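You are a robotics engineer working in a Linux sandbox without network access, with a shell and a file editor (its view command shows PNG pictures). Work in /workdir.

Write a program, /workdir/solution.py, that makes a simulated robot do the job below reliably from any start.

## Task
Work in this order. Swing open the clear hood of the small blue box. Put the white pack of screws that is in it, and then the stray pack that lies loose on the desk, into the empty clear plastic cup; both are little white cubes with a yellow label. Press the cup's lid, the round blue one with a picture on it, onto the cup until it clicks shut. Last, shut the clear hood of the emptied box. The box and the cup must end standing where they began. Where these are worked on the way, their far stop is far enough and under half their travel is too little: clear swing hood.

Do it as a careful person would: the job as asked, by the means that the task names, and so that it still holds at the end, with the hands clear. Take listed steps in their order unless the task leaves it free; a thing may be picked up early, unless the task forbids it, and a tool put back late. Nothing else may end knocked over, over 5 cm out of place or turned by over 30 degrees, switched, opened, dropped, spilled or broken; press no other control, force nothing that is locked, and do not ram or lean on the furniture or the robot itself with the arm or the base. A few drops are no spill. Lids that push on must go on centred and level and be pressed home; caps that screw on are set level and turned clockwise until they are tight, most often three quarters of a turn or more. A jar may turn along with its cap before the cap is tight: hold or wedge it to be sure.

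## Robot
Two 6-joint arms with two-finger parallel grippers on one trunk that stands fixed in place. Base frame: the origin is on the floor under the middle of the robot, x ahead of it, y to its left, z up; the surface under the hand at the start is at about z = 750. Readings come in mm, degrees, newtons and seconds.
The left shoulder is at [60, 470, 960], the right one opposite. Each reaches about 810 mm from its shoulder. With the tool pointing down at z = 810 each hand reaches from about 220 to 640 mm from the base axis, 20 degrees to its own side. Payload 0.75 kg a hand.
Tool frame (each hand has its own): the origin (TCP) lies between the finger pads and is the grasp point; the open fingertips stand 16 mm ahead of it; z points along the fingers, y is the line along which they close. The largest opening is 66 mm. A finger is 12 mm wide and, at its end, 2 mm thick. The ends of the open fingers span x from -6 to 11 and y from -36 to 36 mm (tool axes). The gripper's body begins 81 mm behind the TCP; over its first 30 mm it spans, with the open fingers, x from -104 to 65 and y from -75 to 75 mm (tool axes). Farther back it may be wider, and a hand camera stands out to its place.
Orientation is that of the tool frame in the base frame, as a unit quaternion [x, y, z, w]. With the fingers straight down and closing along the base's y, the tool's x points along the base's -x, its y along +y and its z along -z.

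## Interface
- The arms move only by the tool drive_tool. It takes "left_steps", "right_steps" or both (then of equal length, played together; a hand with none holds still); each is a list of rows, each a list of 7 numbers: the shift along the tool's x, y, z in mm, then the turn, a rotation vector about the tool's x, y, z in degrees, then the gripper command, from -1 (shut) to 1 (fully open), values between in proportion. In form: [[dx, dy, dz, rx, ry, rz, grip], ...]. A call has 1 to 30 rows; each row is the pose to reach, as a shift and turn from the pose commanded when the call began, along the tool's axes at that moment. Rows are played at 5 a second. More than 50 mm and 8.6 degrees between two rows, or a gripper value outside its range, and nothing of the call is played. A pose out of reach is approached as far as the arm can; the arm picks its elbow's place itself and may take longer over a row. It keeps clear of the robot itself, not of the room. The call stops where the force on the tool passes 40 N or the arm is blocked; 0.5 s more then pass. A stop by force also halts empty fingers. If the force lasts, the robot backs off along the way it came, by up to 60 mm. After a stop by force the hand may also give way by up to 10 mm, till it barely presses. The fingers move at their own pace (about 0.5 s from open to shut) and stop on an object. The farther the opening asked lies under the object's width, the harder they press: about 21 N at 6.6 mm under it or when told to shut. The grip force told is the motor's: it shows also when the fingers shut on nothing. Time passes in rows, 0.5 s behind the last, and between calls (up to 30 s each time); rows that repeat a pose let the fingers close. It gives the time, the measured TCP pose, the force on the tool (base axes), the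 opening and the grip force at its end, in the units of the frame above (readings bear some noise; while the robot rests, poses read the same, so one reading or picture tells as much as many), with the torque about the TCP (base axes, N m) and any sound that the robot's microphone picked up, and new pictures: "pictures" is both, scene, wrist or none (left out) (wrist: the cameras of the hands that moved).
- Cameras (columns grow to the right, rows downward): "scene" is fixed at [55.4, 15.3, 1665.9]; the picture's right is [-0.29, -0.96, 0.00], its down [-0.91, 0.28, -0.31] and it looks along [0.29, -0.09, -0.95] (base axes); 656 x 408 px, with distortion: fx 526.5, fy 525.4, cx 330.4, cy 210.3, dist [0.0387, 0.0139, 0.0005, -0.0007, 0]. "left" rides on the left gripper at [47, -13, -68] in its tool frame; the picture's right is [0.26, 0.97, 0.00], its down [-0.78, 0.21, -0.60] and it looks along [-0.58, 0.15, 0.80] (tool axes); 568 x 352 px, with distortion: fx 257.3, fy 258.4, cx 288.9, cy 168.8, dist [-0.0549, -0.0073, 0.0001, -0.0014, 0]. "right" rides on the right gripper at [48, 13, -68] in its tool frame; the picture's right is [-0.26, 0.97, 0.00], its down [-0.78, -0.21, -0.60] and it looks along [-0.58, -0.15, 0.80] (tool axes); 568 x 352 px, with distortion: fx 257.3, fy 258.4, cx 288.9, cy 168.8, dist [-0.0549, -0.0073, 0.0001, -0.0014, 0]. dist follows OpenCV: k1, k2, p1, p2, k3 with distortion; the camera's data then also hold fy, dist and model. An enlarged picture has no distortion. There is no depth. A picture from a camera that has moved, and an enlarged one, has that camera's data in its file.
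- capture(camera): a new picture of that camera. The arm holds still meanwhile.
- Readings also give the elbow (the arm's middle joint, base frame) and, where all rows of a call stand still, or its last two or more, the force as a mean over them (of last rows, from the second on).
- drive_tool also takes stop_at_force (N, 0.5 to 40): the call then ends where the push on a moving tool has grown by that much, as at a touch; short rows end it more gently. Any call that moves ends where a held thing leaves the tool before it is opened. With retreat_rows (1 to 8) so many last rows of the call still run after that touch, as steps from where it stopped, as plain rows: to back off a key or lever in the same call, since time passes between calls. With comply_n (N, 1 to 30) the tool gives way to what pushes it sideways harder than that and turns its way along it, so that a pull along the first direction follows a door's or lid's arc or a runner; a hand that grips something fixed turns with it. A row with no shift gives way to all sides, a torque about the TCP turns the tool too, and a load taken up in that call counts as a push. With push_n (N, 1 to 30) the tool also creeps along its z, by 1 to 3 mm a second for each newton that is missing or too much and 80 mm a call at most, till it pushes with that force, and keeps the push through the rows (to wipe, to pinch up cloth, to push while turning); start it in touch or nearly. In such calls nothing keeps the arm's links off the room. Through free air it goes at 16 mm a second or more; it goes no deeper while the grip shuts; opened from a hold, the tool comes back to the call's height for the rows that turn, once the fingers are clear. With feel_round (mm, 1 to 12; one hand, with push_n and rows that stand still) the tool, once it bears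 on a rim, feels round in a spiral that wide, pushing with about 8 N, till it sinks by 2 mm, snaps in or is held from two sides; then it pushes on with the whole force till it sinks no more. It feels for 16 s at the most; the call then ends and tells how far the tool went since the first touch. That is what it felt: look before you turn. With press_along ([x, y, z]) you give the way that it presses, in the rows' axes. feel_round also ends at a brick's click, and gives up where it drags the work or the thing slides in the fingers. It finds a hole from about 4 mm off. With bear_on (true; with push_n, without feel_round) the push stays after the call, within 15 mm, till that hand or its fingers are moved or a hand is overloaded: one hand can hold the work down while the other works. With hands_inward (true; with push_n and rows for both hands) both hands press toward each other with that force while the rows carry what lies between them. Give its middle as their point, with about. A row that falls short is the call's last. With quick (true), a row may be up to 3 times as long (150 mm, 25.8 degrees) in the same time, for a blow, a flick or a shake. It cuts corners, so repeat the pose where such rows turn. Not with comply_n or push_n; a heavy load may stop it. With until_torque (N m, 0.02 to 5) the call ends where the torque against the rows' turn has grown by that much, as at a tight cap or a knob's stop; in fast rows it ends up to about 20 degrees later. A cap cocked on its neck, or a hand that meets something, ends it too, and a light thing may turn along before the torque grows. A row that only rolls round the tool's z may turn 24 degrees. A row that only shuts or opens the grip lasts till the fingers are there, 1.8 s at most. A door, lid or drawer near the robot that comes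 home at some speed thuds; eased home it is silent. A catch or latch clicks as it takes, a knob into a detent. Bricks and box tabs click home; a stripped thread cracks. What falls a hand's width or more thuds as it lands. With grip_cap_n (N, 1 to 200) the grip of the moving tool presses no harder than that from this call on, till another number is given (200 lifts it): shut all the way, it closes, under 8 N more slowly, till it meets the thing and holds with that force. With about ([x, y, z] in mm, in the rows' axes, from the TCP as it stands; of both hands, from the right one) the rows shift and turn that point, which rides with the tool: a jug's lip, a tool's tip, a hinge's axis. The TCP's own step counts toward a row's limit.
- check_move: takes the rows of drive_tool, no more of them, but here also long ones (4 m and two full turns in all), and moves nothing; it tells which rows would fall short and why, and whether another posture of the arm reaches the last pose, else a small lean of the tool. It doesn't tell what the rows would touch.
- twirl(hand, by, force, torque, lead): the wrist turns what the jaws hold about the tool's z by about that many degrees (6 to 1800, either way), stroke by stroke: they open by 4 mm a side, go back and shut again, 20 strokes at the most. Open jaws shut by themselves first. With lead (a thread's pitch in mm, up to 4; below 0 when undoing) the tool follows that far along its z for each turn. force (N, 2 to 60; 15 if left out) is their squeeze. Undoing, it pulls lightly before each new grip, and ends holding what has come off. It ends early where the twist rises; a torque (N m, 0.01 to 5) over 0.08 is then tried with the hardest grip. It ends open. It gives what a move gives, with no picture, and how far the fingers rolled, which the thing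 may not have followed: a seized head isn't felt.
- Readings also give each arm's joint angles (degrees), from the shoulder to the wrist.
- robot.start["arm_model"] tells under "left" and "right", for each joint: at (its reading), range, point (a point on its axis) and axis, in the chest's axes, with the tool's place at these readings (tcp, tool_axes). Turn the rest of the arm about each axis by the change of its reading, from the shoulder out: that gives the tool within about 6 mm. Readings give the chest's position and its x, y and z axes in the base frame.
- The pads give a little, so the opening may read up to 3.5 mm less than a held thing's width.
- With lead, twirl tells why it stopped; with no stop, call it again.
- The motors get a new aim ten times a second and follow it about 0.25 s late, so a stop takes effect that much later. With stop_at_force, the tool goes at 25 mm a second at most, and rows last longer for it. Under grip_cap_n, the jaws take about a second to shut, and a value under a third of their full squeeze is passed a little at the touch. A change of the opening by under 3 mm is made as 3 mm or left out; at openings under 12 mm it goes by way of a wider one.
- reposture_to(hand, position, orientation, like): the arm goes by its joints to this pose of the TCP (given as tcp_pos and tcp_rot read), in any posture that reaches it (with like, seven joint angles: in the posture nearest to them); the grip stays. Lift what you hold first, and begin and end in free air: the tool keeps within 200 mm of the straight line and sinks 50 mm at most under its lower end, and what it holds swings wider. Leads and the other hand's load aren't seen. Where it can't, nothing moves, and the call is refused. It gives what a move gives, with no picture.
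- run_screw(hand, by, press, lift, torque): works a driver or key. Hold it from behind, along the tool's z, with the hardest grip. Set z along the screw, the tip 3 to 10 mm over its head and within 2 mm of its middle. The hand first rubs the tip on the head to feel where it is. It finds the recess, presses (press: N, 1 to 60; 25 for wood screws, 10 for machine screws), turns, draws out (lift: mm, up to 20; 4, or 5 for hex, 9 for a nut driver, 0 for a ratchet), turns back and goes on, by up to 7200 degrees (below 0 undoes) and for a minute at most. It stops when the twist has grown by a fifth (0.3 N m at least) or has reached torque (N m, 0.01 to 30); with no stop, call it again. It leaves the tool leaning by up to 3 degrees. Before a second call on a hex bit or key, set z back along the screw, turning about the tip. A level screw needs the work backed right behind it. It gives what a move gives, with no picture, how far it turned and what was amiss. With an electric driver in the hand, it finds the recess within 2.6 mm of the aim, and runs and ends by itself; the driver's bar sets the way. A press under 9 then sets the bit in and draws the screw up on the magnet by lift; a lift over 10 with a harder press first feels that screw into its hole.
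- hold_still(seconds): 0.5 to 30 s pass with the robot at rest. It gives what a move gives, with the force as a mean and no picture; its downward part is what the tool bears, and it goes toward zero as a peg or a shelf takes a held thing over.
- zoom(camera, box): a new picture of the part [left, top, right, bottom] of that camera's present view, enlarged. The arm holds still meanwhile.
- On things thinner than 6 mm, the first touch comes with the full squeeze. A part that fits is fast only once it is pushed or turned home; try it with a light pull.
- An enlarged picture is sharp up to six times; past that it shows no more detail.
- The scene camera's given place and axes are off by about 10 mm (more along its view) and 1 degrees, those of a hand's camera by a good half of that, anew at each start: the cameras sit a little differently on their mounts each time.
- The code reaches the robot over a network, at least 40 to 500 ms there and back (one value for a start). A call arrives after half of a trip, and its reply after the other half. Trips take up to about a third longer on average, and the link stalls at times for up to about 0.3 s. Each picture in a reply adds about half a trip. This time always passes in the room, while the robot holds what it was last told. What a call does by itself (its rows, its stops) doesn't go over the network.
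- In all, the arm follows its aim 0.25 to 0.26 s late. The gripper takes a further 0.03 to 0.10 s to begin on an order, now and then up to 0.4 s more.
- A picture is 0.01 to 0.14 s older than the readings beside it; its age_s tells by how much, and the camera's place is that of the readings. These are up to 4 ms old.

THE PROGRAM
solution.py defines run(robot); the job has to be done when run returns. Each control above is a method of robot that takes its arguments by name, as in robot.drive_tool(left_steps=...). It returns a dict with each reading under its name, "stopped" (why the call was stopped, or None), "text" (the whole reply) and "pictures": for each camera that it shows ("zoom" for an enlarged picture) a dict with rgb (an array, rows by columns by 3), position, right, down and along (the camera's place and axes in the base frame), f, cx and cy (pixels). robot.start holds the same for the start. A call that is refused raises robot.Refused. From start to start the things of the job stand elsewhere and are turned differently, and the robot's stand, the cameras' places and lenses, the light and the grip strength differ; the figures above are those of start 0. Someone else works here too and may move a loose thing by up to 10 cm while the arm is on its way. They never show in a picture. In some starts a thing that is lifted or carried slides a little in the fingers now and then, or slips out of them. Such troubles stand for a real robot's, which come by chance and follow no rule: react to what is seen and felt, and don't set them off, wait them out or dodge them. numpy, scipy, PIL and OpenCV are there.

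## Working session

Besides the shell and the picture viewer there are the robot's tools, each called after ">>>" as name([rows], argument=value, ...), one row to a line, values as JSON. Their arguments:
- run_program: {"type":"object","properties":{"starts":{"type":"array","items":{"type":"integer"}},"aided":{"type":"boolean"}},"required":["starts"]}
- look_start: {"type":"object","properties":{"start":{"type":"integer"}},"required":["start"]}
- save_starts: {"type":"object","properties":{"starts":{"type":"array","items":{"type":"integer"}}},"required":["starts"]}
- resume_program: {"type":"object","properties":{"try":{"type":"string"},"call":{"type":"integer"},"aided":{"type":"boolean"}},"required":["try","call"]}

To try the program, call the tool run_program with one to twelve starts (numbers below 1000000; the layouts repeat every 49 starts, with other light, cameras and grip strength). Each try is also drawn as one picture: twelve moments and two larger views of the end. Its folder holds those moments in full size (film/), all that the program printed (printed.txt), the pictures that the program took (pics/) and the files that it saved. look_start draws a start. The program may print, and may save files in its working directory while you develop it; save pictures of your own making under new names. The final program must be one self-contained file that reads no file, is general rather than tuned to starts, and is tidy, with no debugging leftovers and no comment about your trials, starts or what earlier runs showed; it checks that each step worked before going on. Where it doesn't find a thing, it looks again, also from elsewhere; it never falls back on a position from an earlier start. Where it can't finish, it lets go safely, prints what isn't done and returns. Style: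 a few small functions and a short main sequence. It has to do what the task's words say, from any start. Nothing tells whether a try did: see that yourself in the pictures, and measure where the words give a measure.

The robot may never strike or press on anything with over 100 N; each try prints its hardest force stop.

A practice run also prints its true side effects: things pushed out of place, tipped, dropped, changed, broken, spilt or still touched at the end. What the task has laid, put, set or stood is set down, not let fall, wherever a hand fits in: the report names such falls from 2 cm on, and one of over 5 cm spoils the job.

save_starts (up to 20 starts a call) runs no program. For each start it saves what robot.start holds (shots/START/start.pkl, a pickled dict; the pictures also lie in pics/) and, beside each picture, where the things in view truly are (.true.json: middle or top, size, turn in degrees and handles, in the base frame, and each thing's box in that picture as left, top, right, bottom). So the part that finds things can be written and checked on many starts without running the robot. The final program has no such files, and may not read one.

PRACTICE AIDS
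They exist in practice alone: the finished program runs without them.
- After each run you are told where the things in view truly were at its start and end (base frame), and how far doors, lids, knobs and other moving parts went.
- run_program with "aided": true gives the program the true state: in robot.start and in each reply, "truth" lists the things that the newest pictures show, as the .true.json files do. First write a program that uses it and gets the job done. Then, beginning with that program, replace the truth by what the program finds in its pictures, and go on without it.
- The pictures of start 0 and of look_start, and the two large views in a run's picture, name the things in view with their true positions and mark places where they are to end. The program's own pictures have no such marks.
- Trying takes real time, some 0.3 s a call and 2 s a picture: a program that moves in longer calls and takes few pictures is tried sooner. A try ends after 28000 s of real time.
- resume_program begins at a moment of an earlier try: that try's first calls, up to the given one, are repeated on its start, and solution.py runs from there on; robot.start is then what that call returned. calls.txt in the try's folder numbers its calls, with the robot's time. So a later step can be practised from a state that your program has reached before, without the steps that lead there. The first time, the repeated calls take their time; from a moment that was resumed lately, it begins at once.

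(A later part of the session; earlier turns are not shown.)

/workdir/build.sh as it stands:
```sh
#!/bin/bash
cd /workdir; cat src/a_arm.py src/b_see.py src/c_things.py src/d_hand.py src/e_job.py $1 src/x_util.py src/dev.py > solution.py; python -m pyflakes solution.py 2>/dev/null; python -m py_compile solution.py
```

```bash
cd /workdir && cat src/e_job.py
```

```text
# ---------------------------------------------------------------- finding things and ways to them

class Job:
    """The two hands, what each thing may look like, where it was last seen, and where it has to end."""

    def __init__(self, robot):
        self.robot, self.things, self.homes, self.misses = robot, {}, {}, []
        self.wanted = {"box": [BOX], "lid": [LID, FALLEN], "cup": [CUP], "stray": [PACK, TIPPED]}
        self.left, self.right = Hand(robot, "left"), Hand(robot, "right")

    def use(self, hand):
        (self.right if hand is self.left else self.left).park()
        return hand

    def others(self, *names):
        return [thing for name, thing in self.things.items() if name not in names]

    def place(self, name, pos, kind=None):
        kind = kind or self.things[name].kind
        self.things[name] = self.things[name]._replace(kind=kind, pos=at_height(pos, kind.level))

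    def see(self, hand, name, radius=20):
        sight = hand.sight(self.things[name], radius)
        if sight is None:
            self.misses.append((name, self.things[name].pos))
        self.things[name] = must(sight, f"the {name} is not where it was")
        return sight


def must(value, complaint):
    if value is None or value is False:
        raise Trouble(complaint)
    return value


def scene_views(job, centres):
    overview = View(job.robot.capture(camera="scene")["pictures"]["scene"])
    return [View(job.robot.zoom(camera="scene", box=overview.window(centre, 160))["pictures"]["zoom"])
            for centre in centres]


def hand_views(job, centres):
    views = []
    for centre in centres:
        hand = job.use(job.left if centre[1] >= 0 else job.right)
        rot = attitude(hand.bearing(centre))
        hand.travel(at_height(centre, CRUISE + 60) + 125 * rot[:, 0], rot)
        views.append(hand.look(centre, 160))
    return views


def survey(job, viewer):
    """Search the whole desk for the things, and set their places right by a close look at the box."""
    centres = [vec(x, y, DESK + 50) for y in (200, 0, -200, -400) for x in (290, 490)]
    views, found = viewer(job, centres), {}
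    for name, kinds in job.wanted.items():
        avoid = [sight for other, sight in found.items() if (name, other) != ("pack", "box")]
        sights = [recognise(view, kind, centre, 145, avoid, 0.7 if viewer is scene_views else 3)
                  for view, centre in zip(views, centres) for kind in kinds]

        def merit(sight):
            missed = sum(apart(sight.pos, pos) < 45 for missing, pos in job.misses if missing == name)
            return sight.match * 0.8 ** missed - min(apart(sight.pos, job.things.get(name, sight).pos), 100) / 800

        sight = max(sights, key=merit)
        log('survey', name, sight.kind.level, sight.pos, np.array(sorted(s.match for s in sights)[-6:]) * 100, TRUTH(job.robot, sight)) #DBG
        must(bool(sight.match > sight.kind.least), f"the {name} is not to be seen")
        found[name] = sight._replace(pos=at_height(sight.pos, sight.kind.level), rot=turn([0, 0, heading(sight.rot[:, 0])]))
    job.things.update(found)
    shift = view_box(job).pos - found.pop("box").pos
    for name, sight in found.items():
        job.place(name, sight.pos + shift)


def choose(hand, places, rots, things, opening):
    """The first attitude in which the hand reaches each place of its fingertips and keeps clear of the things."""
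    points = hull(opening)
    for margin in (16, 7):
        for rot in rots:
            tcps = [place - rot @ TIP for place in places]
            if all(clearance(place + points @ rot.T, things) > margin for place in places) and all(
                    hand.reaches(pos, rot) for pos in tcps + [at_height(tcp, CRUISE) for tcp in tcps]):
                return rot
    return None


def attitudes(hand, point, pitches, yaws=range(0, 360, 15)):
    """Attitudes in the order of liking: upright first, and facing away from the shoulder."""
    bearing = hand.bearing(point)
    pairs = [((yaw - bearing + 180) % 360 - 180, pitch) for yaw in yaws for pitch in pitches]
    pairs.sort(key=lambda pair: abs(pair[0]) + 10 * abs(pair[1]))
    return [attitude(bearing + yaw, pitch) for yaw, pitch in pairs if abs(yaw) <= 95]


def home_in(job, hand, name, rot, gaps):
    """Come down on a thing along the fingers, looking at it from each of these distances."""
    thing = job.things[name]
    hand.travel(thing.pos - gaps[0] * rot[:, 2], rot)
    thing = job.see(hand, name, 55)
    for gap in gaps[1:]:
        hand.move(thing.pos - gap * rot[:, 2], rot)
        thing = job.see(hand, name)
    return thing


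def on_box(box, x, z, y=0):
    """A point measured from the middle of the hood's axis."""
    return box.pos + box.rot @ [x, y, HINGE + z]


def free_spots(job, name, near, room):
    """Places on the desk before the box with this much room round them, the near and roomy ones first."""
    corner = at_height(job.things["box"].pos, DESK)
    spots = [corner + [x, y, 0] for x in range(-170, -49, 20) for y in range(-400, 1, 20)]
    rated = [(spot, clearance(spot, job.others(name))) for spot in spots]
    rated.sort(key=lambda pair: apart(pair[0], near) - 3 * min(pair[1], 85))
    return [spot for spot, free in rated if free > room]


# ---------------------------------------------------------------- taking and setting down

def close_on(job, hand, name, force):
    """Shut the fingers on a thing and note how it sits in them."""
    thing = job.things[name]
    width = hand.grip(0, force)
    must(thing.kind.width - 8 < width < thing.kind.width + 3, f"the {name} is not in the fingers")
    hand.load = Load(name, (thing.pos - hand.pos) @ hand.rot, -np.degrees(np.arcsin(hand.rot[2, 0])))


def release(job, hand, back):
    """Open the fingers where they are and draw them back; the thing is taken to stand where it was held."""
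    job.place(hand.load.name, hand.pos + hand.rot @ hand.load.offset)
    hand.load = None
    hand.grip(min(hand.width + 16, OPEN))
    hand.move(hand.pos + back, step=8)
    hand.opening = OPEN


def way_to(job, hand, name, pitches, thing=None):
    """The attitude in which to take a thing, or one that would lie so; a pack is taken by two of its sides."""
    thing = thing or job.things[name]
    yaws = heading(thing.rot[:, 0]) + np.arange(0, 360, 90 if thing.kind.square else 15)
    tips = at_height(thing.pos, max(thing.kind.top - 11, DESK + 2))
    return choose(hand, [tips], attitudes(hand, tips, pitches, yaws), job.others(name), min(thing.kind.width + 18, OPEN))


def spot_for(job, hand, kind):
    """A spot for what the hand holds where the right hand can take it from above: its pose there, and the hand's attitude."""
    name, _, pitch = hand.load
    for lean, spot in product((0, 15), free_spots(job, name, hand.pos, 55)):
        rot = choose(hand, [spot + 10 * UP], attitudes(hand, spot, [min(pitch, 50)]), job.others(name), OPEN)
        if rot is not None:
            thing = Sight(kind, at_height(spot, kind.level), turn([0, 0, heading(rot[:, 1])]), (), 1)
            if way_to(job, job.right, name, [lean], thing) is not None:
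                return thing, rot
    raise Trouble(f"there is no room for the {name}")


def set_down(job, hand):
    name, offset, _ = hand.load
    kind = job.things[name].kind
    thing, rot = spot_for(job, hand, {id(BOXED): PACK, id(LID): FALLEN}.get(id(kind), kind))
    place = thing.pos + 2 * UP - rot @ offset
    hand.travel(place + 25 * UP, rot)
    hand.move(place, rot, 6)
    job.things[name] = thing
    release(job, hand, 45 * UP)


def pinch(job, hand, name, rot, depth, force):
    """Take a round thing by its rim; the fingers come down beside it and slide in level."""
    hand.opening = OPEN
    thing = home_in(job, hand, name, rot, (110, 55))
    aside, depth = 24 * unit(at_height(rot[:, 0], 0)), min(depth, thing.pos[2] - DESK - 2)
    hand.move(thing.pos + aside + 8 * UP - rot @ TIP, rot)
    hand.move(thing.pos + aside - depth * UP - rot @ TIP, rot, 6, within=1.5)
    thing = job.see(hand, name, 10)
    hand.move(thing.pos - depth * UP - rot @ TIP, rot, 5)
    close_on(job, hand, name, force)
    return thing


# ---------------------------------------------------------------- the hood

def arch(angle):
    return outline(np.insert(ARCH, 1, 0, 1), 240)[:, 0] @ turn([0, angle, 0]).T


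def stance(job, things):
    """How the left hand gets at the hood, one finger before it and one behind.

    Gives a function from the fingertips' place and the lean back about the hood's axis to the
    tool's pose, and the least lean.
    """
    box, points = job.things["box"], hull(OPEN)
    for margin, least, side, pitch in product((16, 6), (20, 10, 0), (0, -22, 22), (0, 10, 20)):
        def pose(x, z, lean):
            rot = box.rot @ turn([0, -lean, 0]) @ attitude(-90, pitch)
            return on_box(box, x, z, side) - rot @ TIP, rot

        pos, rot = pose(-8, 12, least + 18)
        if clearance(pos + (points + TIP) @ rot.T, things) > margin and job.left.reaches(*pose(20, 45, least)):
            return pose, least
    raise Trouble("there is no way to the hood")


def view_box(job):
    """Look at the box from the side, where the hood's angle shows."""
    hand = job.use(job.left)
    hand.opening = OPEN
    fresh = apart(hand.pos, job.things["box"].pos) > 100
    for offset in ([-45, 0, 165], [-20, 0, 122])[not fresh:]:
        rot = stance(job, [])[0](0, 0, 25)[1]
        hand.travel(on_box(job.things["box"], 0, -15) - rot @ offset, rot)
        box = job.see(hand, "box", 45 if fresh else 30)
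    job.homes.setdefault("box", box.pos)
    return box


def twist_hood(job, angle, push):
    """Bear down with the open fingers astride the hood and turn it past its catch; then slide the box home."""
    hand, box, (place, least) = job.left, job.things["box"], stance(job, job.others("box", "pack"))
    leans = np.linspace(least + max(angle, 0), least - min(angle, 0), int(abs(angle) / 3) + 1)
    points = arch(box.extra[0] + leans[0])
    level = max(z for z in np.arange(0, 35, 0.5) if np.ptp(points[points[:, 2] > z, 0]) > OPEN)
    chord = points[points[:, 2] > level, 0]

    def pose(lean, gap=0, shift=0):
        x, _, z = turn([0, -lean, 0]) @ [(chord.min() + chord.max()) / 2, 0, level + gap]
        pos, rot = place(x, z, lean)
        return pos + shift, rot

    hand.move(*pose(leans[0], 60))
    hand.move(*pose(leans[0], 5), 8)
    hand.follow([pose(leans[0])] * 2, push / 3)
    clicks = hand.clicks
    for lean in leans:
        hand.follow([pose(lean)], push)
        log('twist', lean, hand.pos - pose(lean)[0], vec(*hand.reply['left_contact_force']), STATE(job.robot)[:1]) #DBG
        if hand.clicks > clicks and angle < 0:
            break
    way = job.homes["box"] - box.pos
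    hand.follow([pose(lean, 0, part * way) for part in np.linspace(0, 1, 6)], 6)
    hand.move(*pose(lean, 55, way), 8)
    job.place("box", job.homes["box"])


def roll_hood(job, first, last):
    """Take the loose hood along with the shut fingertips, from one angle off the upright to another."""
    hand, (place, least) = job.left, stance(job, job.others("box", "pack"))
    points = arch(job.things["box"].extra[0])
    radius = np.interp(first, np.degrees(np.arctan2(points[:, 0], points[:, 2])), np.linalg.norm(points, axis=1))

    def pose(angle, gap):
        x, _, z = turn([0, angle, 0]) @ UP * (radius + gap)
        return place(x, z, least + 5)

    hand.opening = 0
    hand.move(*pose(first, 35))
    hand.move(*pose(first, 4), 7)
    hand.follow([pose(angle, -5) for angle in np.r_[first, np.linspace(first, last, 15)]], 0)
    log('roll', last, hand.pos - pose(last, 0)[0], vec(*hand.reply['left_contact_force']), STATE(job.robot)[:1]) #DBG
    hand.move(*pose(last, 8), 6)
    hand.move(at_height(hand.pos, DESK + 135))


def open_hood(job):
    bring_cup(job, True)
    pushes = iter((18, 24, 28, 28))
    for _ in range(9):
        angle = view_box(job).extra[0]
        if angle > HOOD_TRAVEL - 7:
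            return
        if angle < 10:
            twist_hood(job, 22, must(next(pushes, None), "the hood's catch does not give"))
        else:
            roll_hood(job, 6, 6 + min(45, HOOD_TRAVEL + 8 - angle))
    raise Trouble("the hood does not open")


def shut_hood(job):
    pushes, clicks = iter((14, 20, 26)), job.left.clicks
    for _ in range(9):
        box = view_box(job)
        angle, latched = box.extra[0], job.left.clicks > clicks
        if angle > 14:
            roll_hood(job, -8, -8 - min(42, angle))
        elif not latched:
            twist_hood(job, -13 - angle, must(next(pushes, None), "the hood's catch does not take"))
        elif apart(box.pos, job.homes["box"]) > 8:
            twist_hood(job, 0, 8)
        else:
            return
    raise Trouble("the hood does not shut")


# ---------------------------------------------------------------- the packs

ANY_PITCH = (0, 15, -15, 30, -30, 40, -40)


def unbox(job):
    """Draw the pack out from under the open hood and set it on the desk."""
    bring_cup(job, True)
    hand = job.use(job.left)
    box = home_in(job, hand, "box", job.things["box"].rot @ attitude(0, 30), (150, 105))
    job.things["pack"] = box._replace(kind=BOXED, pos=at_height(box.pos, BOXED.level))
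    job.wanted["pack"] = [PACK, TIPPED]
    x, y, _ = (job.see(hand, "pack", 25).pos - box.pos) @ box.rot
    log('pack in box', x, y, heading(box.rot.T @ job.things['pack'].rot[:, 0])) #DBG
    rot = box.rot @ attitude(0, 57)
    grasp = on_box(box, min(x - 2, -6), -23, y) - rot @ [0, 0, 16]
    hand.opening = 40
    hand.move(grasp - 75 * rot[:, 2], rot)
    hand.move(grasp - 35 * rot[:, 2], rot, within=1.5)
    hand.move(grasp, rot, 6)
    LOOK(job, hand, job.things['pack'].pos) #DBG
    close_on(job, hand, "pack", 16)
    hand.move(grasp - 60 * rot[:, 2] + 2 * UP, rot, 6)
    set_down(job, hand)


def take_pack(job, hand, name, rot):
    job.use(hand)
    hand.opening = OPEN
    pack = home_in(job, hand, name, rot, (160, 90, 45))
    rot = turn([0, 0, (heading(pack.rot[:, 0]) - heading(rot[:, 1]) + 45) % 90 - 45]) @ rot
    grasp = at_height(pack.pos, pack.kind.top - 11) - rot @ TIP
    hand.opening = 44
    hand.move(grasp - 20 * rot[:, 2], rot, within=1.5)
    hand.move(grasp, rot, 6)
    close_on(job, hand, name, 16)
    hand.move(grasp - 45 * rot[:, 2] + 5 * UP, rot, 8)


def move_pack(job, name):
    """Fetch a pack from where it lies awkwardly to a free spot."""
    for hand in (job.right, job.left):
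        rot = way_to(job, hand, name, ANY_PITCH)
        if rot is not None:
            take_pack(job, hand, name, rot)
            return set_down(job, hand)


def put_in_cup(job, name):
    """Let a pack go inside the cup's mouth, as deep as the fingers fit."""
    if name not in job.things or apart(job.things[name].pos, job.things["box"].pos) < 35:
        unbox(job)
    bring_cup(job)
    hand = job.right
    if way_to(job, hand, name, (0, 15)) is None:
        move_pack(job, name)
    take_pack(job, hand, name, must(way_to(job, hand, name, (0, 15)), f"there is no way to the {name}"))
    rot = must(over_cup(job), "there is no way to the cup")
    cup = home_in(job, hand, "cup", rot, (105, 60))
    hand.move(cup.pos + 20 * UP - rot @ TIP, rot, within=1.5)
    hand.move(cup.pos - 4 * UP - rot @ TIP, rot, 6)
    must(hand.width > 15, f"the {name} has left the fingers")
    hand.load = None
    hand.grip(hand.width + 7)
    hand.move(cup.pos + 30 * UP - rot @ TIP, rot, 8)
    hand.opening = OPEN
    hand.move(cup.pos + 45 * UP - 25 * rot[:, 0], rot)
    LOOK(job, hand, cup.pos) #DBG
    del job.things[name], job.wanted[name]


# ---------------------------------------------------------------- the cup and its lid

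def over_cup(job):
    return way_to(job, job.right, "cup", (0, 10))


def before_box(job, thing):
    """Would the left hand meet this thing while it reaches into the box?"""
    box = job.things["box"]
    return clearance(on_box(box, -10, -23) + hull(OPEN) @ (box.rot @ attitude(0, 57)).T, [thing]) < 22


def way_for_cup(job, spots):
    """The first of these spots to which the right hand can carry the cup low, and its attitude for that."""
    cup, others = job.things["cup"], job.others("cup")
    for spot in spots:
        way = np.linspace(cup.pos, at_height(spot, cup.pos[2]), 13)
        if clearance(way[2:-2] * [1, 1, 0], others) > cup.kind.radius:
            rot = choose(job.right, way[::6] - 10 * UP, attitudes(job.right, cup.pos, range(0, 51, 10)), others, OPEN)
            if rot is not None:
                return spot, rot
    raise Trouble("there is no way for the cup")


def carry_cup(job, spots):
    hand, (spot, rot) = job.use(job.right), way_for_cup(job, spots)
    cup = pinch(job, hand, "cup", rot, 10, 8)
    job.homes.setdefault("cup", cup.pos)
    start, place = hand.pos, hand.pos + at_height(spot - cup.pos, 0)
    hand.move(start + 15 * UP, rot, 5)
    hand.move(place + 15 * UP, rot, 10)
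    hand.move(place, rot, 4)
    release(job, hand, 30 * unit(at_height(rot[:, 0], 0)))
    hand.move(hand.pos + 40 * UP)
    must(bool(apart(home_in(job, hand, "cup", rot, [55]).pos, spot) < 10), "the cup is not where it was set")


def suits_cup(job, spot):
    """With the cup on this spot, could the hands get at it, into the box and at the stray pack?"""
    trial = copy(job)
    trial.things = dict(job.things)
    trial.place("cup", spot + vec(10, 15, 0))
    return not before_box(trial, trial.things["cup"]) and way_to(trial, job.right, "cup", [0]) is not None and (
        "stray" not in job.things or any(way_to(trial, hand, "stray", ANY_PITCH) is not None for hand in (job.right, job.left)))


def bring_cup(job, off_box=False):
    """Stand the cup where the right hand can work on it and, if asked, out of the way to the box."""
    cup = job.things["cup"]
    if over_cup(job) is None or off_box and before_box(job, cup):
        carry_cup(job, (spot for spot in free_spots(job, "cup", cup.pos, 65) if suits_cup(job, spot)))


def return_cup(job):
    if "cup" in job.homes and apart(job.homes["cup"], job.things["cup"].pos) > 10:
        carry_cup(job, [job.homes["cup"]])


def lay_lid(job):
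    """Take the lid and lay it on the cup, centred and level."""
    bring_cup(job)
    hand = job.use(job.right)
    above = must(over_cup(job), "there is no way to the cup")
    cup = home_in(job, hand, "cup", above, (90, 35))
    rot = must(way_to(job, hand, "lid", (0, 10, 20, 30)), "there is no way to the lid")
    lid = pinch(job, hand, "lid", rot, 9, 16)
    if lid.kind is LID:
        job.things["stand"] = lid._replace(kind=STAND)
    hand.move(hand.pos + 30 * UP, rot, 6)
    hand.travel(cup.pos + 45 * UP, above)
    middle = hand.pos + hand.rot @ hand.load.offset
    held = snap(hand.look(middle, 45), lid_model, middle, hand.rot @ rot.T, [3, 3, 3, 5, 5, .01], 12)
    log('held', (held.pos - hand.pos) @ hand.rot, hand.load.offset, turn_of(held.rot), held.match) #DBG
    must(bool(held.match > LID.least), "the lid has shifted in the fingers")
    rot = turn(np.degrees(np.cross(above @ hand.rot.T @ held.rot[:, 2], UP))) @ above
    seat = at_height(cup.pos, SEALED.level + 1.5) - rot @ hand.rot.T @ (held.pos - hand.pos)
    hand.move(seat + 12 * UP, rot, 6, within=1)
    hand.move(seat, rot, 3)
    hand.follow([(seat, rot)] * 2, 2)
    log('lid', hand.pos - seat, vec(*hand.reply['right_contact_force']), hand.width, STATE(job.robot)) #DBG
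    release(job, hand, 50 * UP)
    del job.things["lid"], job.wanted["lid"]
    job.wanted["cup"] = [SEALED, FALLEN]
    job.place("cup", cup.pos, SEALED)


def press_lid(job):
    """Press on the middle of the lid with the fingertips, harder and harder, till it clicks."""
    hand, rot = job.use(job.right), must(over_cup(job), "there is no way to the cup")
    touch, clicks = home_in(job, hand, "cup", rot, [50]).pos - rot @ TIP, hand.clicks
    hand.opening = 30
    hand.move(touch + 15 * UP, rot, within=1.5)
    hand.move(touch + 3 * UP, rot, 4)
    for push in (4, 8, 12, 16, 19, 22, 25, 27, 29, 31):
        hand.follow([(touch, rot)] * 2, push)
        log('press', push, hand.pos - touch, vec(*hand.reply['right_contact_force']), STATE(job.robot)[-2:]) #DBG
        if hand.clicks > clicks:
            break
    hand.follow([(touch, rot)] * 2, 4)
    hand.move(touch + 40 * UP, rot, 8)
    hand.opening = OPEN


def shut_cup(job):
    if job.things["cup"].kind is FALLEN:
        del job.wanted["cup"]
        job.wanted.update(lid=[FALLEN], cup=[CUP])
        raise Trouble("the lid has come off the cup")
    if "lid" in job.wanted:
        job.laid = job.right.clicks
        lay_lid(job)
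    if job.right.clicks == job.laid:
        press_lid(job)
    must(job.right.clicks > job.laid, "the lid does not click")
    home_in(job, job.right, "cup", must(over_cup(job), "there is no way to the cup"), [50])


# ---------------------------------------------------------------- the job

def let_go(job, hand):
    """Set down what a hand still holds, and take the hand away."""
    if hand.load and hand.grip(0, 8) < 12:
        job.place(hand.load.name, hand.pos)
        hand.load = None
    if hand.load and hand.load.name == "cup":
        hand.move(at_height(hand.pos, job.things["cup"].kind.level - (hand.rot @ hand.load.offset)[2]), step=4)
        release(job, hand, 40 * UP)
    if not hand.load and hand.opening == 0 and hand.width > 12:
        hand.grip(min(hand.width + 10, OPEN))
    if hand.pos[2] < CRUISE - 30:
        hand.move(hand.pos - 60 * hand.rot[:, 2], step=8)
    if hand.load:
        set_down(job, hand)
    hand.opening = OPEN
    hand.park()


def attempt(job, step):
    """Do a step; after trouble clear the hands, find the things anew, by turns with other cameras, and try again."""
    for viewer in (None if job.things else scene_views, scene_views, scene_views, hand_views, scene_views, hand_views):
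        try:
            if viewer:
                let_go(job, job.left)
                let_go(job, job.right)
                survey(job, viewer)
            step(job)
            return True
        except (Trouble, job.robot.Refused) as trouble:
            print("Trouble:", trouble)
            log('TROUBLE', trouble, STATE(job.robot)) #DBG
    return False


def run(robot):
    job = Job(robot)
    steps = [("open the hood", open_hood),
             ("put the box's pack into the cup", lambda job: put_in_cup(job, "pack")),
             ("put the stray pack into the cup", lambda job: put_in_cup(job, "stray")),
             ("press the lid onto the cup", shut_cup),
             ("stand the cup where it began", return_cup),
             ("shut the hood", shut_hood)]
    while steps and attempt(job, steps[0][1]):
        steps.pop(0)
    for hand in (job.left, job.right):
        with suppress(Trouble, robot.Refused):
            let_go(job, hand)
    print("Not done: " + ", ".join(words for words, _ in steps) if steps else "Done.")
```

```bash
cd /workdir && cat src/x_util.py src/dev.py lg.sh sh.py dv.py plan.py; ls runs; ls runs/017; ./build.sh
```

```text
def _truth(robot):
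    T = {}
    for n, k, r in _REC:
        for t in r.get('truth') or []:
            nm = t['name']
            T.setdefault(nm, {})
        for nm in {t['name'] for t in r.get('truth') or []}:
            T[nm] = [t for t in r['truth'] if t['name'] == nm]
    return T
def TRUTH(robot, s):
    nm = {'pack': 'sealed pack of screws', 'cup': 'clear water cup', 'lid': 'blue cup lid', 'shut cup': 'blue cup lid', 'box': 'clear swing hood'}[s.kind.name]
    L = _truth(robot).get(nm)
    if not L: return ''
    t = min(L, key=lambda t: apart(t.get('pivot', t['centre']), s.pos))
    return 'TRUE err %s %s' % (np.round((s.pos - t.get('pivot', t['centre']))[:2], 1), t.get('now', ''))
def STATE(robot):
    if 'truth' not in robot.start: return ''
    r = _REC[-1][2]
    return [(t['name'].split()[-1], *((t['now'], t['pivot']) if 'now' in t else (t['centre'], t['tilt']))) for t in r.get('truth') or [] if any(w in t['name'] for w in ('hood', 'pack', 'cup')) and 'box' not in t['name']]
def LOOK(job, hand, p):
    hand.look(p, 60)
    log('LOOK', STATE(job.robot))


# ---- practice wrapper
import pickle as _pickle, io as _io, traceback as _tb, builtins as _bi
_run = run
_REC = []
_LOG = _io.StringIO()
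def log(*a):
    with np.printoptions(precision=1, suppress=True, linewidth=200):
        _bi.print('[%d]' % (len(_REC) - 1), *[round(float(x), 2) if isinstance(x, (float, np.floating)) else x for x in a], file=_LOG)
def _pack(r):
    r = dict(r)
    r['pictures'] = {c: {**p, 'rgb': cv2.imencode('.png', np.ascontiguousarray(p['rgb']), [cv2.IMWRITE_PNG_COMPRESSION, 1])[1]} for c, p in (r.get('pictures') or {}).items()}
    return r
class _Proxy:
    def __init__(s, robot):
        s._r = robot; s.start = robot.start; s.Refused = robot.Refused
        _REC.append(('start', {}, robot.start))
    def __getattr__(s, n):
        f = getattr(s._r, n)
        def g(**kw):
            r = f(**kw); _REC.append((n, kw, {**r, 'pictures': {c: dict(p) for c, p in (r.get('pictures') or {}).items()}}))
            if r.get('stopped'): log('STOPPED', r['stopped'])
            for l in r['text'].split('\n'):
                if 'sound' in l or 'heard' in l: log('SOUND', l)
            return r
        return g
def run(robot):
    try:
        _run(_Proxy(robot))
    except Exception:
        print(_tb.format_exc()[-700:])
    finally:
        _pickle.dump([(n, k, _pack(r)) for n, k, r in _REC], open('rec.pkl', 'wb'))
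        open('log.txt', 'w').write(_LOG.getvalue())
#!/bin/bash
# lg.sh run pattern width
for d in /workdir/runs/$1*; do echo "== $(basename $d)"; grep -E "$2" $d/log.txt | sed 's/np.float64//g; s/\(\.[0-9][0-9]\)[0-9]*/\1/g; s/  */ /g; s/\[ /[/g; s/\.0\([],]\)/\1/g' | cut -c1-${3:-160}; done
import sys
from dv import *
# sh.py run out cols width idx...
R=rec(sys.argv[1]); ims=[]
for i in sys.argv[5:]:
    r=R[int(i)][2]
    for c,p in r['pictures'].items():
        im=np.clip(255*(p['rgb'][...,::-1]/255.)**0.7,0,255).astype(np.uint8).copy(); cv2.putText(im,i,(5,25),0,1,(0,255,255),2); ims.append(im)
mont(ims,sys.argv[2],int(sys.argv[3]),int(sys.argv[4]))
import sys,os,copy,time
from util import *
from mont import mont
def log(*a): pass
for f in ('a_arm','b_see','c_things'):
    if os.path.exists(f'/workdir/src/{f}.py'): exec(open(f'/workdir/src/{f}.py').read())
def tr(r,name): return [t for t in r['truth'] if t['name']==name]
def draw(pic,v,feats,scale=1.5,gain=1.4):
    im=np.clip((np.exp(v.light[...,::-1])-12)*gain,0,255).astype(np.uint8)
    im=cv2.resize(im,None,fx=scale,fy=scale,interpolation=cv2.INTER_CUBIC)
    for f in feats:
        P=f[1] if isinstance(f,tuple) else f
        for p in v.pixel(P.reshape(-1,2,3)).mean(1):
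            if np.isfinite(p).all() and abs(p).max()<5000: cv2.circle(im,(int(round((p[0]+.5)*scale-.5)),int(round((p[1]+.5)*scale-.5))),1,(0,0,255),-1)
    return im
def show(v,model,s,scale=1.5,gain=1.2): 
    return draw(0,v,[e.pieces@s.rot.T+s.pos for e in model((v.place-s.pos)@s.rot,*s.extra)],scale,gain)
def toolview(r,c):
    v=View(r['pictures'][c]);t,R=pose(r,c); v.place=R.T@(v.place-t); v.axes=v.axes@R; return v
def calib(R,c):
    P=[r for n,k,r in R if c in r['pictures'] and r[c+'_width']>65]
    pic=dict(P[0]['pictures'][c]); pic['rgb']=np.mean([r['pictures'][c]['rgb'] for r in P],0).astype(np.float32)
    t,o=pose(P[0],c); v=View(pic).moved(-o.T@t,o.T)
    S=[snap(v,finger_model,vec(x,y,z),np.eye(3),[6,6,6,.4,.4,.4],12) for x in (-8,0,8) for y in (-8,0,8) for z in (-7,7)]
    return max(S,key=lambda s:s.match)
def cview(r,c,m,key='zoom'):
    t,o=pose(r,c)
    return View(r['pictures'][key]).moved(-o.T@t,o.T).moved(-m.rot.T@m.pos,m.rot.T).moved(t,o)
import sys,pickle,time
from tab import truth
def log(*a): pass
for f in ('a_arm','b_see','c_things','d_hand','e_job'): exec(open(f'/workdir/src/{f}.py').read())
np.set_printoptions(precision=0,suppress=True)
def desc(rot,hand,p):
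    if rot is None: return 'NONE'
    return 'y%+d p%d'%((heading(rot[:,1])-90-hand.bearing(p)+180)%360-180,round(-np.degrees(np.arcsin(rot[2,0]))))
def mk(s):
    class Rb: start=pickle.load(open(f'shots/{s}/start.pkl','rb'))
    job=Job(Rb); T=truth(s)
    b=T['clear swing hood']['pivot'] if 'clear swing hood' in T else [522,75,0]
    def S(k,p,yaw=0,e=()): return Sight(k,at_height(p,k.level),turn([0,0,yaw]),vec(*e),1)
    job.things={'box':S(BOX,b,0,[0]),'lid':S(LID,[b[0]+7-49,b[1]-325]),'cup':S(CUP,T['clear water cup']['centre']),'stray':S(PACK,T['stray']['centre'],T['stray']['yaw'])}
    return job
def plan(job):
    out=[]; home=job.things['cup'].pos; box=job.things['box']; moved=[]
    def fake_carry(job,spots):
        spot,rot=way_for_cup(job,spots); p=job.things['cup'].pos
        out.append('cup->%s d%d %s'%((spot-box.pos)[:2],apart(spot,p),desc(rot,job.right,p))); job.place('cup',spot); moved.append(1)
    globals()['carry_cup']=fake_carry
    def st():
        f,l=stance(job,job.others('box','pack')); p,r=f(0,0,0); return 'st(%d,%d,%d)'%(l,round((p+r@TIP-box.pos)[1]),round(np.degrees(np.arccos(-r[2,2]))))
    try:
        bring_cup(job,True); out.append(st())
        if before_box(job,job.things['stray']): out.append('STRAYINWAY')
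        hand=job.left; job.things['pack']=box._replace(kind=BOXED); hand.load=Load('pack',vec(0,0,10),57); hand.pos=on_box(box,-70,20)
        def trav(p,r): out.append('relay%s %s'%((p-box.pos)[:2],desc(r,hand,p))); hand.pos=p; hand.bare=r
        hand.travel=trav; hand.move=lambda *a,**k:0; hand.grip=lambda *a:0
        set_down(job,hand)
        out.append('pk '+desc(way_to(job,job.right,'pack',(0,15)),job.right,job.things['pack'].pos)); del job.things['pack']
        out.append('sy '+desc(way_to(job,job.right,'stray',ANY_PITCH),job.right,job.things['stray'].pos))
        out.append('cup '+desc(over_cup(job),job.right,job.things['cup'].pos)); del job.things['stray']
        lid=job.things['lid']; out.append('lid '+desc(way_to(job,job.right,'lid',(0,10,20,30)),job.right,lid.pos))
        job.place('cup',job.things['cup'].pos,SEALED)
        if moved: fake_carry(job,[home])
        out.append(st())
    except Trouble as t: out.append('TROUBLE %s'%t)
    return '|'.join(out).replace('st(20,0,0)','.').replace(' p0','').replace('. ',' ').replace('.]',']').replace('  ',' ')
if __name__=='__main__':
  for s in [int(a) for a in sys.argv[1:]] or [s for s in range(49) if s!=5]:
    t=time.time(); print(s,plan(mk(s)),'%.0fs'%(time.time()-t),flush=True)
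004_start23
005_start16
005_start23
006_start2
007_start2
008_start23
008_start32
009_start23
009_start32
010_start34
010_start40
011_start0
011_start13
011_start21
011_start24
011_start3
011_start30
011_start37
011_start7
012_start13
012_start23
013_start13
013_start23
014_start21
014_start23
015_start23
016_start23
017_start23
018_start23ls: cannot access 'runs/017': No such file or directory
```

>>> run_program(starts=[23], aided=true)

```text
start 23: the program ran to its end; ended at 417 s after 227 calls; force stops 0; side effects: none; picture: runs/019_start23/film.png
truly, at the start (base frame, mm): clear swing hood middle [468.0, 75.0, 803.0], turned to -0.0 degrees (shut 0.0, open 72.0); sealed pack of screws middle [467.0, 75.0, 765.0], turned -90.0 degrees; clear water cup middle [300.0, -184.0, 795.0], turned 178.0 degrees; sealed pack of screws middle [292.0, -349.0, 761.0], turned 48.0 degrees; blue cup lid middle [430.0, -250.0, 863.0], turned -90.0 degrees; white talc bottle middle [430.0, -250.0, 803.0], turned -90.0 degrees; blue bottle cap middle [538.0, 279.0, 1061.0], turned -50.0 degrees; blue swing-hood box middle [479.0, 75.0, 772.0], turned -90.0 degrees; large water bottle middle [538.0, 279.0, 907.0], turned -50.0 degrees; loudspeaker module middle [534.0, -168.0, 755.0], turned -87.0 degrees; used tissue wad middle [596.0, -201.0, 753.0]; white phone battery middle [583.0, -146.0, 755.0], turned -87.0 degrees; red precision screwdriver middle [609.0, -46.0, 754.0], turned -131.0 degrees; opened grey phone middle [597.0, -145.0, 753.0], turned -87.0 degrees; short side strap middle [522.0, -459.0, 757.0]; green main board middle [616.0, -300.0, 755.0], turned 112.0 degrees
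truly, at the end (base frame, mm): clear swing hood middle [469.0, 74.0, 803.0], turned to -0.0 degrees (shut 0.0, open 72.0); sealed pack of screws middle [299.0, -182.0, 781.0], turned -140.0 degrees; clear water cup middle [299.0, -183.0, 795.0], turned -179.0 degrees; sealed pack of screws middle [301.0, -181.0, 802.0], turned 44.0 degrees; blue bottle cap middle [538.0, 279.0, 1061.0], turned -50.0 degrees; large water bottle middle [538.0, 279.0, 907.0], turned -50.0 degrees; black head mount plate middle [524.0, -494.0, 758.0], turned -86.0 degrees; short side strap middle [522.0, -459.0, 757.0]; black head strap middle [568.0, -496.0, 759.0]; light blue taped cable middle [536.0, -653.0, 713.0]; white talc bottle cap middle [430.0, -250.0, 855.0], turned -90.0 degrees; warmer switch middle [487.0, 714.0, 783.0], slid to -0.0 (shut 0.0, open 16.0); white talc bottle middle [430.0, -250.0, 803.0], turned -90.0 degrees
truly, parts that move: clear swing hood turns from 0 (shut) to 72 (open) degrees: -0 at the start, -0 to 72 on the way, -0 at the end; warmer switch slides from 0 (shut) to 16 (open) mm: -0 at the start, -0 to -0 on the way, -0 at the end; watch bracelet end turns from 0 (shut) to 100 (open) degrees: -0 at the start, -0 to -0 on the way, -0 at the end
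Trouble: the pack is not where it was
Done.
```

View /workdir/runs/019_start23/film.png

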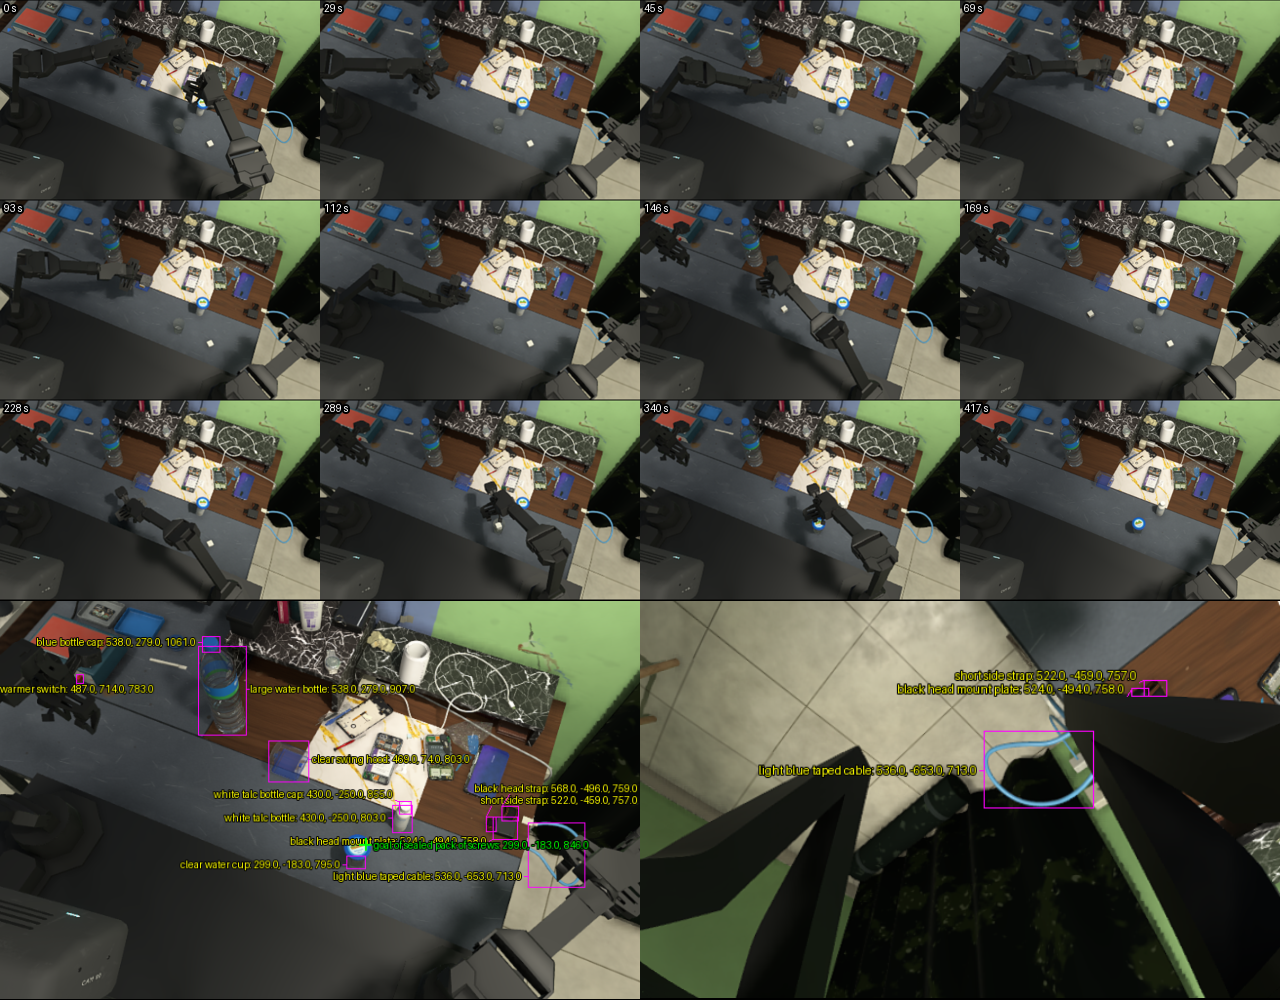

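```bash
cd /workdir && ./lg.sh 019 "survey|sight|->|twist|roll|pack in|held|lid|press|LOOK|SOUND|STOPPED|TROUBLE" 170
```

```text
== 019_start23
[13] survey box 758.0 [457.5 90. 757.4] [16.8 26. 27.8 41.2 67. 67.4] TRUE err [-14.5 15. ] -0.0
[13] survey lid 866.0 [418.3 -232.8 865.6] [18.9 19. 28. 67.9 85.2 85.5] TRUE err [-11.7 17.2] 
[13] survey cup 839.5 [289. -167.9 839.5] [22.7 29.4 30.7 34.8 35.1 62.9] TRUE err [-11. 16.1] 
[13] survey stray 771.5 [281.9 -331.4 771.7] [64.6 65.3 70.9 80.3 84.2 84.3] TRUE err [-10.1 17.6] 
[16] left sight box [468.7 73.6 757.3] [-2. 2.4 2.9] [2.4] 0.64
[16] -> [474.3 78.6 758. ] skew [2.6 -0.1 -0. ] TRUE err [2.3 3.6] -0.0
[19] left sight box [472.4 77. 758.4] [-0.3 0.2 2.7] [2.] 0.64
[19] -> [471.2 75.4 758. ] skew [2.6 0.1 -2.3] TRUE err [-0.8 0.4] -0.0
[21] left sight box [471.4 75.4 758.5] [-0.1 0.3 0.6] [-0.6] 0.64
[21] -> [471.5 75.5 758. ] skew [2.7 0. -2.3] TRUE err [-0.5 0.5] -0.0
[25] twist 42.0 [-1. 0.2 -1.8] [-8.9 7.7 21.6] [('hood', 0.3, [472, 75, 788])]
[26] twist 38.86 [-1.6 -0.3 -0.7] [-4. 1.8 9.1] [('hood', 0.2, [473, 75, 788])]
[27] twist 35.71 [-0.1 -1.2 -1.3] [-9.4 11.5 18.7] [('hood', 2.9, [473, 75, 788])]
[28] twist 32.57 [0.2 -1.4 -0.9] [-7.4 9.7 17.6] [('hood', 6.1, [473, 75, 788])]
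[29] twist 29.43 [0.3 -2. -0.5] [-8.6 9. 17.6] [('hood', 9.3, [473, 75, 788])]
[30] twist 26.29 [0.4 -2.3 -0.6] [-7.6 8.7 17. ] [('hood', 12.6, [473, 75, 788])]
[31] twist 23.14 [0.2 -2.6 -0.4] [-8.7 7.8 16.8] [('hood', 15.6, [473, 75, 788])]
[32] twist 20.0 [0.5 -3. -0.1] [-9. 9.5 17.8] [('hood', 19, [473, 75, 788])]
[36] left sight box [468.6 77. 758.1] [-0.1 3.5 0.6] [14.3] 0.6
[36] -> [470.6 76.9 758. ] skew [3.4 -0.5 -2.5] TRUE err [-0.4 -0.1] 18.9
[39] roll 51 [-3.9 -2.8 -0.9] [-8.6 7.8 3.6] [('hood', 63, [466, 77, 788])]
[45] left sight box [466.8 77.1 759.1] [-0.1 -1.4 0.6] [50.1] 0.52
[45] -> [466.3 77.2 758. ] skew [3.2 -0.3 -2.4] TRUE err [0.3 0.2] 63.2
[48] roll 35.92 [-2.1 -2.1 -0. ] [-12.9 14.5 2.7] [('hood', 72, [466, 77, 788])]
[54] left sight box [466.4 77.2 758.9] [0.1 -0.8 0.6] [73.1] 0.52
[54] -> [466. 77.1 758. ] skew [3.1 -0.3 -2.4] TRUE err [0. 0.1] 72.0
[56] left sight box [465. 75.5 757.8] [-0.9 -1.4 0. ] [72.8] 0.54
[56] -> [463. 79.7 758. ] skew [3.3 1.5 -1.8] TRUE err [-3. 2.7] 72.0
[58] left sight box [463.3 79.7 756.8] [0.2 -0.3 0. ] [72.8] 0.6
[58] -> [463.4 79.6 758. ] skew [3.3 1.4 -1.8] TRUE err [-2.6 2.6] 72.0
[59] left sight pack [455.2 78.9 774.3] [0.5 -0.9 0.9] [] 0.85
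[59] -> [455.2 78.9 775.5] skew [3.3 1.4 -1.8] TRUE err [-2.8 1.9] 
[59] pack in box -8.14 -0.66 0.91
[63] LOOK [('hood', 72, [466, 77, 788]), ('screws', [458, 77, 765], 0), ('cup', [300, -184, 795], 0), ('screws', [292, -349, 761], 0)]
[64] left grip 0 16 -> 25.2 16.2
[70] left grip 41.2 200 -> 41.1 0.0
[77] right sight pack [337.7 11.8 773. ] [-0.9 -1.6 -31.7] [] 0.85
[77] -> [337.6 11.9 771.5] skew [0.1 -0. 0. ] TRUE err [3.6 0.9] 
[79] right sight pack [336.1 12.4 772. ] [-1. -0.8 -31.2] [] 0.84
[79] -> [334.4 13.1 771.5] skew [1.3 0.1 -0.1] TRUE err [0.4 2.1] 
[81] right sight pack [352.4 28.9 772.4] [0.1 -1. -25.7] [] 0.18
[81] TROUBLE the pack is not where it was [('hood', 71.9, [466, 77, 788]), ('screws', [284, 63, 761], 0), ('cup', [300, -184, 795], 0), ('screws', [292, -349, 761], 0), (
[94] survey box 758.0 [450.8 91.3 758.1] [17.2 24.1 28.3 41.7 65.1 65.6] TRUE err [-15.2 14.3] 71.9
[94] survey lid 866.0 [418.3 -232.8 865.6] [18.3 18.4 27.9 68.2 85.2 85.5] TRUE err [-11.7 17.2] 
[94] survey cup 839.5 [289. -167.9 839.5] [25.5 29.8 30.6 34.8 35.5 62.1] TRUE err [-11. 16.1] 
[94] survey stray 771.5 [281.9 -331.4 771.5] [71. 80.3 84.1 84.2 84.3 84.3] TRUE err [-10.1 17.6] 
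[94] survey pack 771.5 [271.3 76.7 771.7] [63.6 64.2 71. 80.3 84.1 84.2] TRUE err [-12.7 13.7] 
[97] left sight box [463.4 82.8 758.6] [1.8 1.4 1.4] [71.2] 0.63
[97] -> [466.9 78.6 758. ] skew [3.2 -0.5 -1.7] TRUE err [0.9 1.6] 71.9
[100] left sight box [466.9 77.6 759.3] [0.1 -0.5 1.4] [72.5] 0.56
[100] -> [465.2 77.9 758. ] skew [2.9 0.2 -2.2] TRUE err [-0.8 0.9] 71.9
[106] right sight pack [281.9 64.7 773.2] [-0.3 -0.1 -32.7] [] 0.84
[106] -> [281.9 64.7 771.5] skew [1.3 0.1 -0.1] TRUE err [-2.1 1.7] 
[108] right sight pack [281.4 65.1 772.5] [0.6 -0. -32.5] [] 0.83
[108] -> [280.9 65.3 771.5] skew [1.6 0.2 0.2] TRUE err [-3.1 2.3] 
[110] right sight pack [281. 65.3 771.8] [1.1 0.7 -31.8] [] 0.79
[110] -> [281. 65.3 771.5] skew [1.5 0.2 0.2] TRUE err [-3. 2.3] 
[115] right grip 0 16 -> 25.2 17.0
[120] right sight cup [299.7 -183. 838.1] [-0.1 0. 0. ] [] 0.64
[120] -> [299.8 -182.8 839.5] skew [1.6 0.1 0.2] TRUE err [-0.2 1.2] 
[122] right sight cup [299.4 -182.9 837.9] [0.4 -0.3 0. ] [] 0.55
[122] -> [299.2 -183.1 839.5] skew [1.6 0.4 0.1] TRUE err [-0.8 0.9] 
[125] right grip 32.2 200 -> 32.0 0.1
[128] LOOK [('hood', 71.9, [466, 77, 788]), ('screws', [301, -183, 783], 7), ('cup', [300, -184, 795], 0), ('screws', [292, -349, 761], 0), ('lid', [430, -250, 863], 0)]
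[131] right sight pack [290.4 -350. 772. ] [-2.9 0.1 -41.8] [] 0.85
[131] -> [290.4 -350. 771.5] skew [1.6 0.4 0.1] TRUE err [-1.6 -1. ] 
[133] right sight pack [290.2 -349. 771.7] [-1.4 -0. -41.5] [] 0.85
[133] -> [290. -348. 771.5] skew [2.2 0.2 -0. ] TRUE err [-2. 1.] 
[135] right sight pack [289.7 -348.1 772.7] [-1.5 0. -41.9] [] 0.83
[135] -> [289.5 -348.1 771.5] skew [2.3 0.3 0.1] TRUE err [-2.5 0.9] 
[140] right grip 0 16 -> 25.2 16.4
[144] right sight cup [298.6 -182.2 837.7] [0.5 0.8 0. ] [] 0.62
[144] -> [299.9 -182.9 839.5] skew [1.5 0.2 0.1] TRUE err [-0.1 1.1] 
[146] right sight cup [299.4 -182.9 837.8] [0.5 -1.4 0. ] [] 0.51
[146] -> [298.5 -183.1 839.5] skew [2. 0.8 0.1] TRUE err [-1.5 0.9] 
[149] right grip 32.2 200 -> 32.2 0.0
[152] LOOK [('hood', 71.9, [466, 77, 788]), ('screws', [300, -184, 781], 6), ('cup', [300, -185, 795], 0), ('screws', [302, -183, 803], 6), ('lid', [430, -250, 863], 0)]
[154] right sight cup [298.6 -184.2 839.1] [-2. -1.6 -0. ] [] 0.62
[154] -> [297.6 -182.8 839.5] skew [3. 0.5 0.4] TRUE err [-2.4 2.2] 
[156] right sight cup [298.4 -182.9 837.9] [1.6 -3.9 0. ] [] 0.62
[156] -> [297.6 -183.3 839.5] skew [3.5 1.8 0.6] TRUE err [-2.4 1.7] 
[159] right sight lid [425.6 -248.5 866.8] [0.6 3.6 -0. ] [] 0.86
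[159] -> [432.1 -249.5 866. ] skew [1.2 -0.9 0.6] TRUE err [2.1 0.5] 
[161] right sight lid [430.7 -249.7 865.8] [0.4 -0.9 -0. ] [] 0.88
[161] -> [430. -249.9 866. ] skew [1.4 -0.1 0.5] TRUE err [-0. 0.1] 
[164] right sight lid [429.9 -249.1 865.8] [0.6 -0.9 0. ] [] 0.78
[164] -> [430. -249.5 866. ] skew [1.4 0.6 -0.4] TRUE err [0. 0.5] 
[166] right grip 0 16 -> 61.6 16.6
[171] held [3.7 0.4 6.9] [3.5 -0.6 6.8] [-0.2 -0.7 15.2] 0.85
[176] lid [0.3 1. -0.1] [2.9 5.3 6.7] 61.6 [('hood', 71.9, [466, 77, 788]), ('screws', [300, -182, 781], 5), ('cup', [299, -182, 795], 0), ('screws', [302, -181, 803], 5)
[177] right grip 66.0 200 -> 66.0 0.1
[180] right sight shut cup [298.4 -182.5 844.7] [0.2 0.6 -0. ] [] 0.87
[180] -> [298.9 -182.7 843. ] skew [0.8 0.4 -0.5] TRUE err [-0.1 0.3] 
[184] press 4 [0.9 0.3 1.4] [3.5 2.2 14.2] [('screws', [302, -180, 802], 6), ('lid', [300, -182, 841], 0)]
[185] press 8 [0.7 0.5 1.1] [3.3 3. 17. ] [('screws', [302, -180, 802], 6), ('lid', [300, -182, 840], 0)]
[186] press 12 [-0. -0.7 1. ] [-3. -0.9 16.8] [('screws', [302, -181, 802], 5), ('lid', [299, -183, 840], 1)]
[187] SOUND heard: snap
[187] press 16 [0.5 -0.3 0. ] [3.2 4.3 21.6] [('screws', [302, -181, 802], 5), ('lid', [299, -183, 839], 0)]
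[191] right sight shut cup [298.7 -182.8 843.4] [0. 0.2 -0. ] [] 0.87
[191] -> [298.8 -182.8 843. ] skew [0.7 0.3 -0.5] TRUE err [-0.2 0.2] 
[197] left sight box [464.9 78.4 759.3] [0.5 0.4 0.8] [73.3] 0.57
[197] -> [465. 78.1 758. ] skew [2.9 0.1 -2.3] TRUE err [-1. 1.1] 71.9
[199] left sight box [465. 77.7 758.9] [0.4 0.2 0.7] [72.9] 0.55
[199] -> [465. 77.5 758. ] skew [2.8 0.1 -2.4] TRUE err [-1. 0.5] 71.9
[202] roll -50 [4.3 -0.1 -6.9] [11.9 -14.4 -3.8] [('hood', 31.6, [477, 74, 788])]
[206] left sight box [478. 74.3 757.1] [-0. -1.2 -0. ] [33.7] 0.54
[206] -> [477.4 74.3 758. ] skew [2.6 0.3 -2.3] TRUE err [0.4 0.3] 31.6
[209] roll -41.72 [3.7 -1. -2.4] [10.6 -13. -2.3] [('hood', 5.6, [481, 74, 788])]
[213] left sight box [479.3 74.3 759.2] [0.2 0.4 0.2] [2.2] 0.65
[213] -> [479.9 74.3 758. ] skew [2.8 0. -2.2] TRUE err [-1.1 0.3] 5.6
[217] twist 20.0 [-0.6 -0.6 -0.5] [1.6 -3.6 15.9] [('hood', 8.7, [481, 74, 788])]
[218] twist 23.04 [-0.5 0.1 -0.5] [13.8 -14.4 5.5] [('hood', 5.8, [480, 74, 788])]
[219] twist 26.09 [-1.5 0.1 -0.3] [12.3 -13.9 5.5] [('hood', 4.1, [480, 74, 788])]
[220] SOUND heard: click
[220] twist 29.13 [-1.2 0.7 -0.5] [8.7 -10.7 5.4] [('hood', 0, [480, 74, 788])]
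[224] left sight box [473.1 74.9 758.9] [0.1 0.1 -0.2] [-0.8] 0.64
[224] -> [473.1 74.9 758. ] skew [2.8 -0. -2.2] TRUE err [0.1 0.9] -0.0
```

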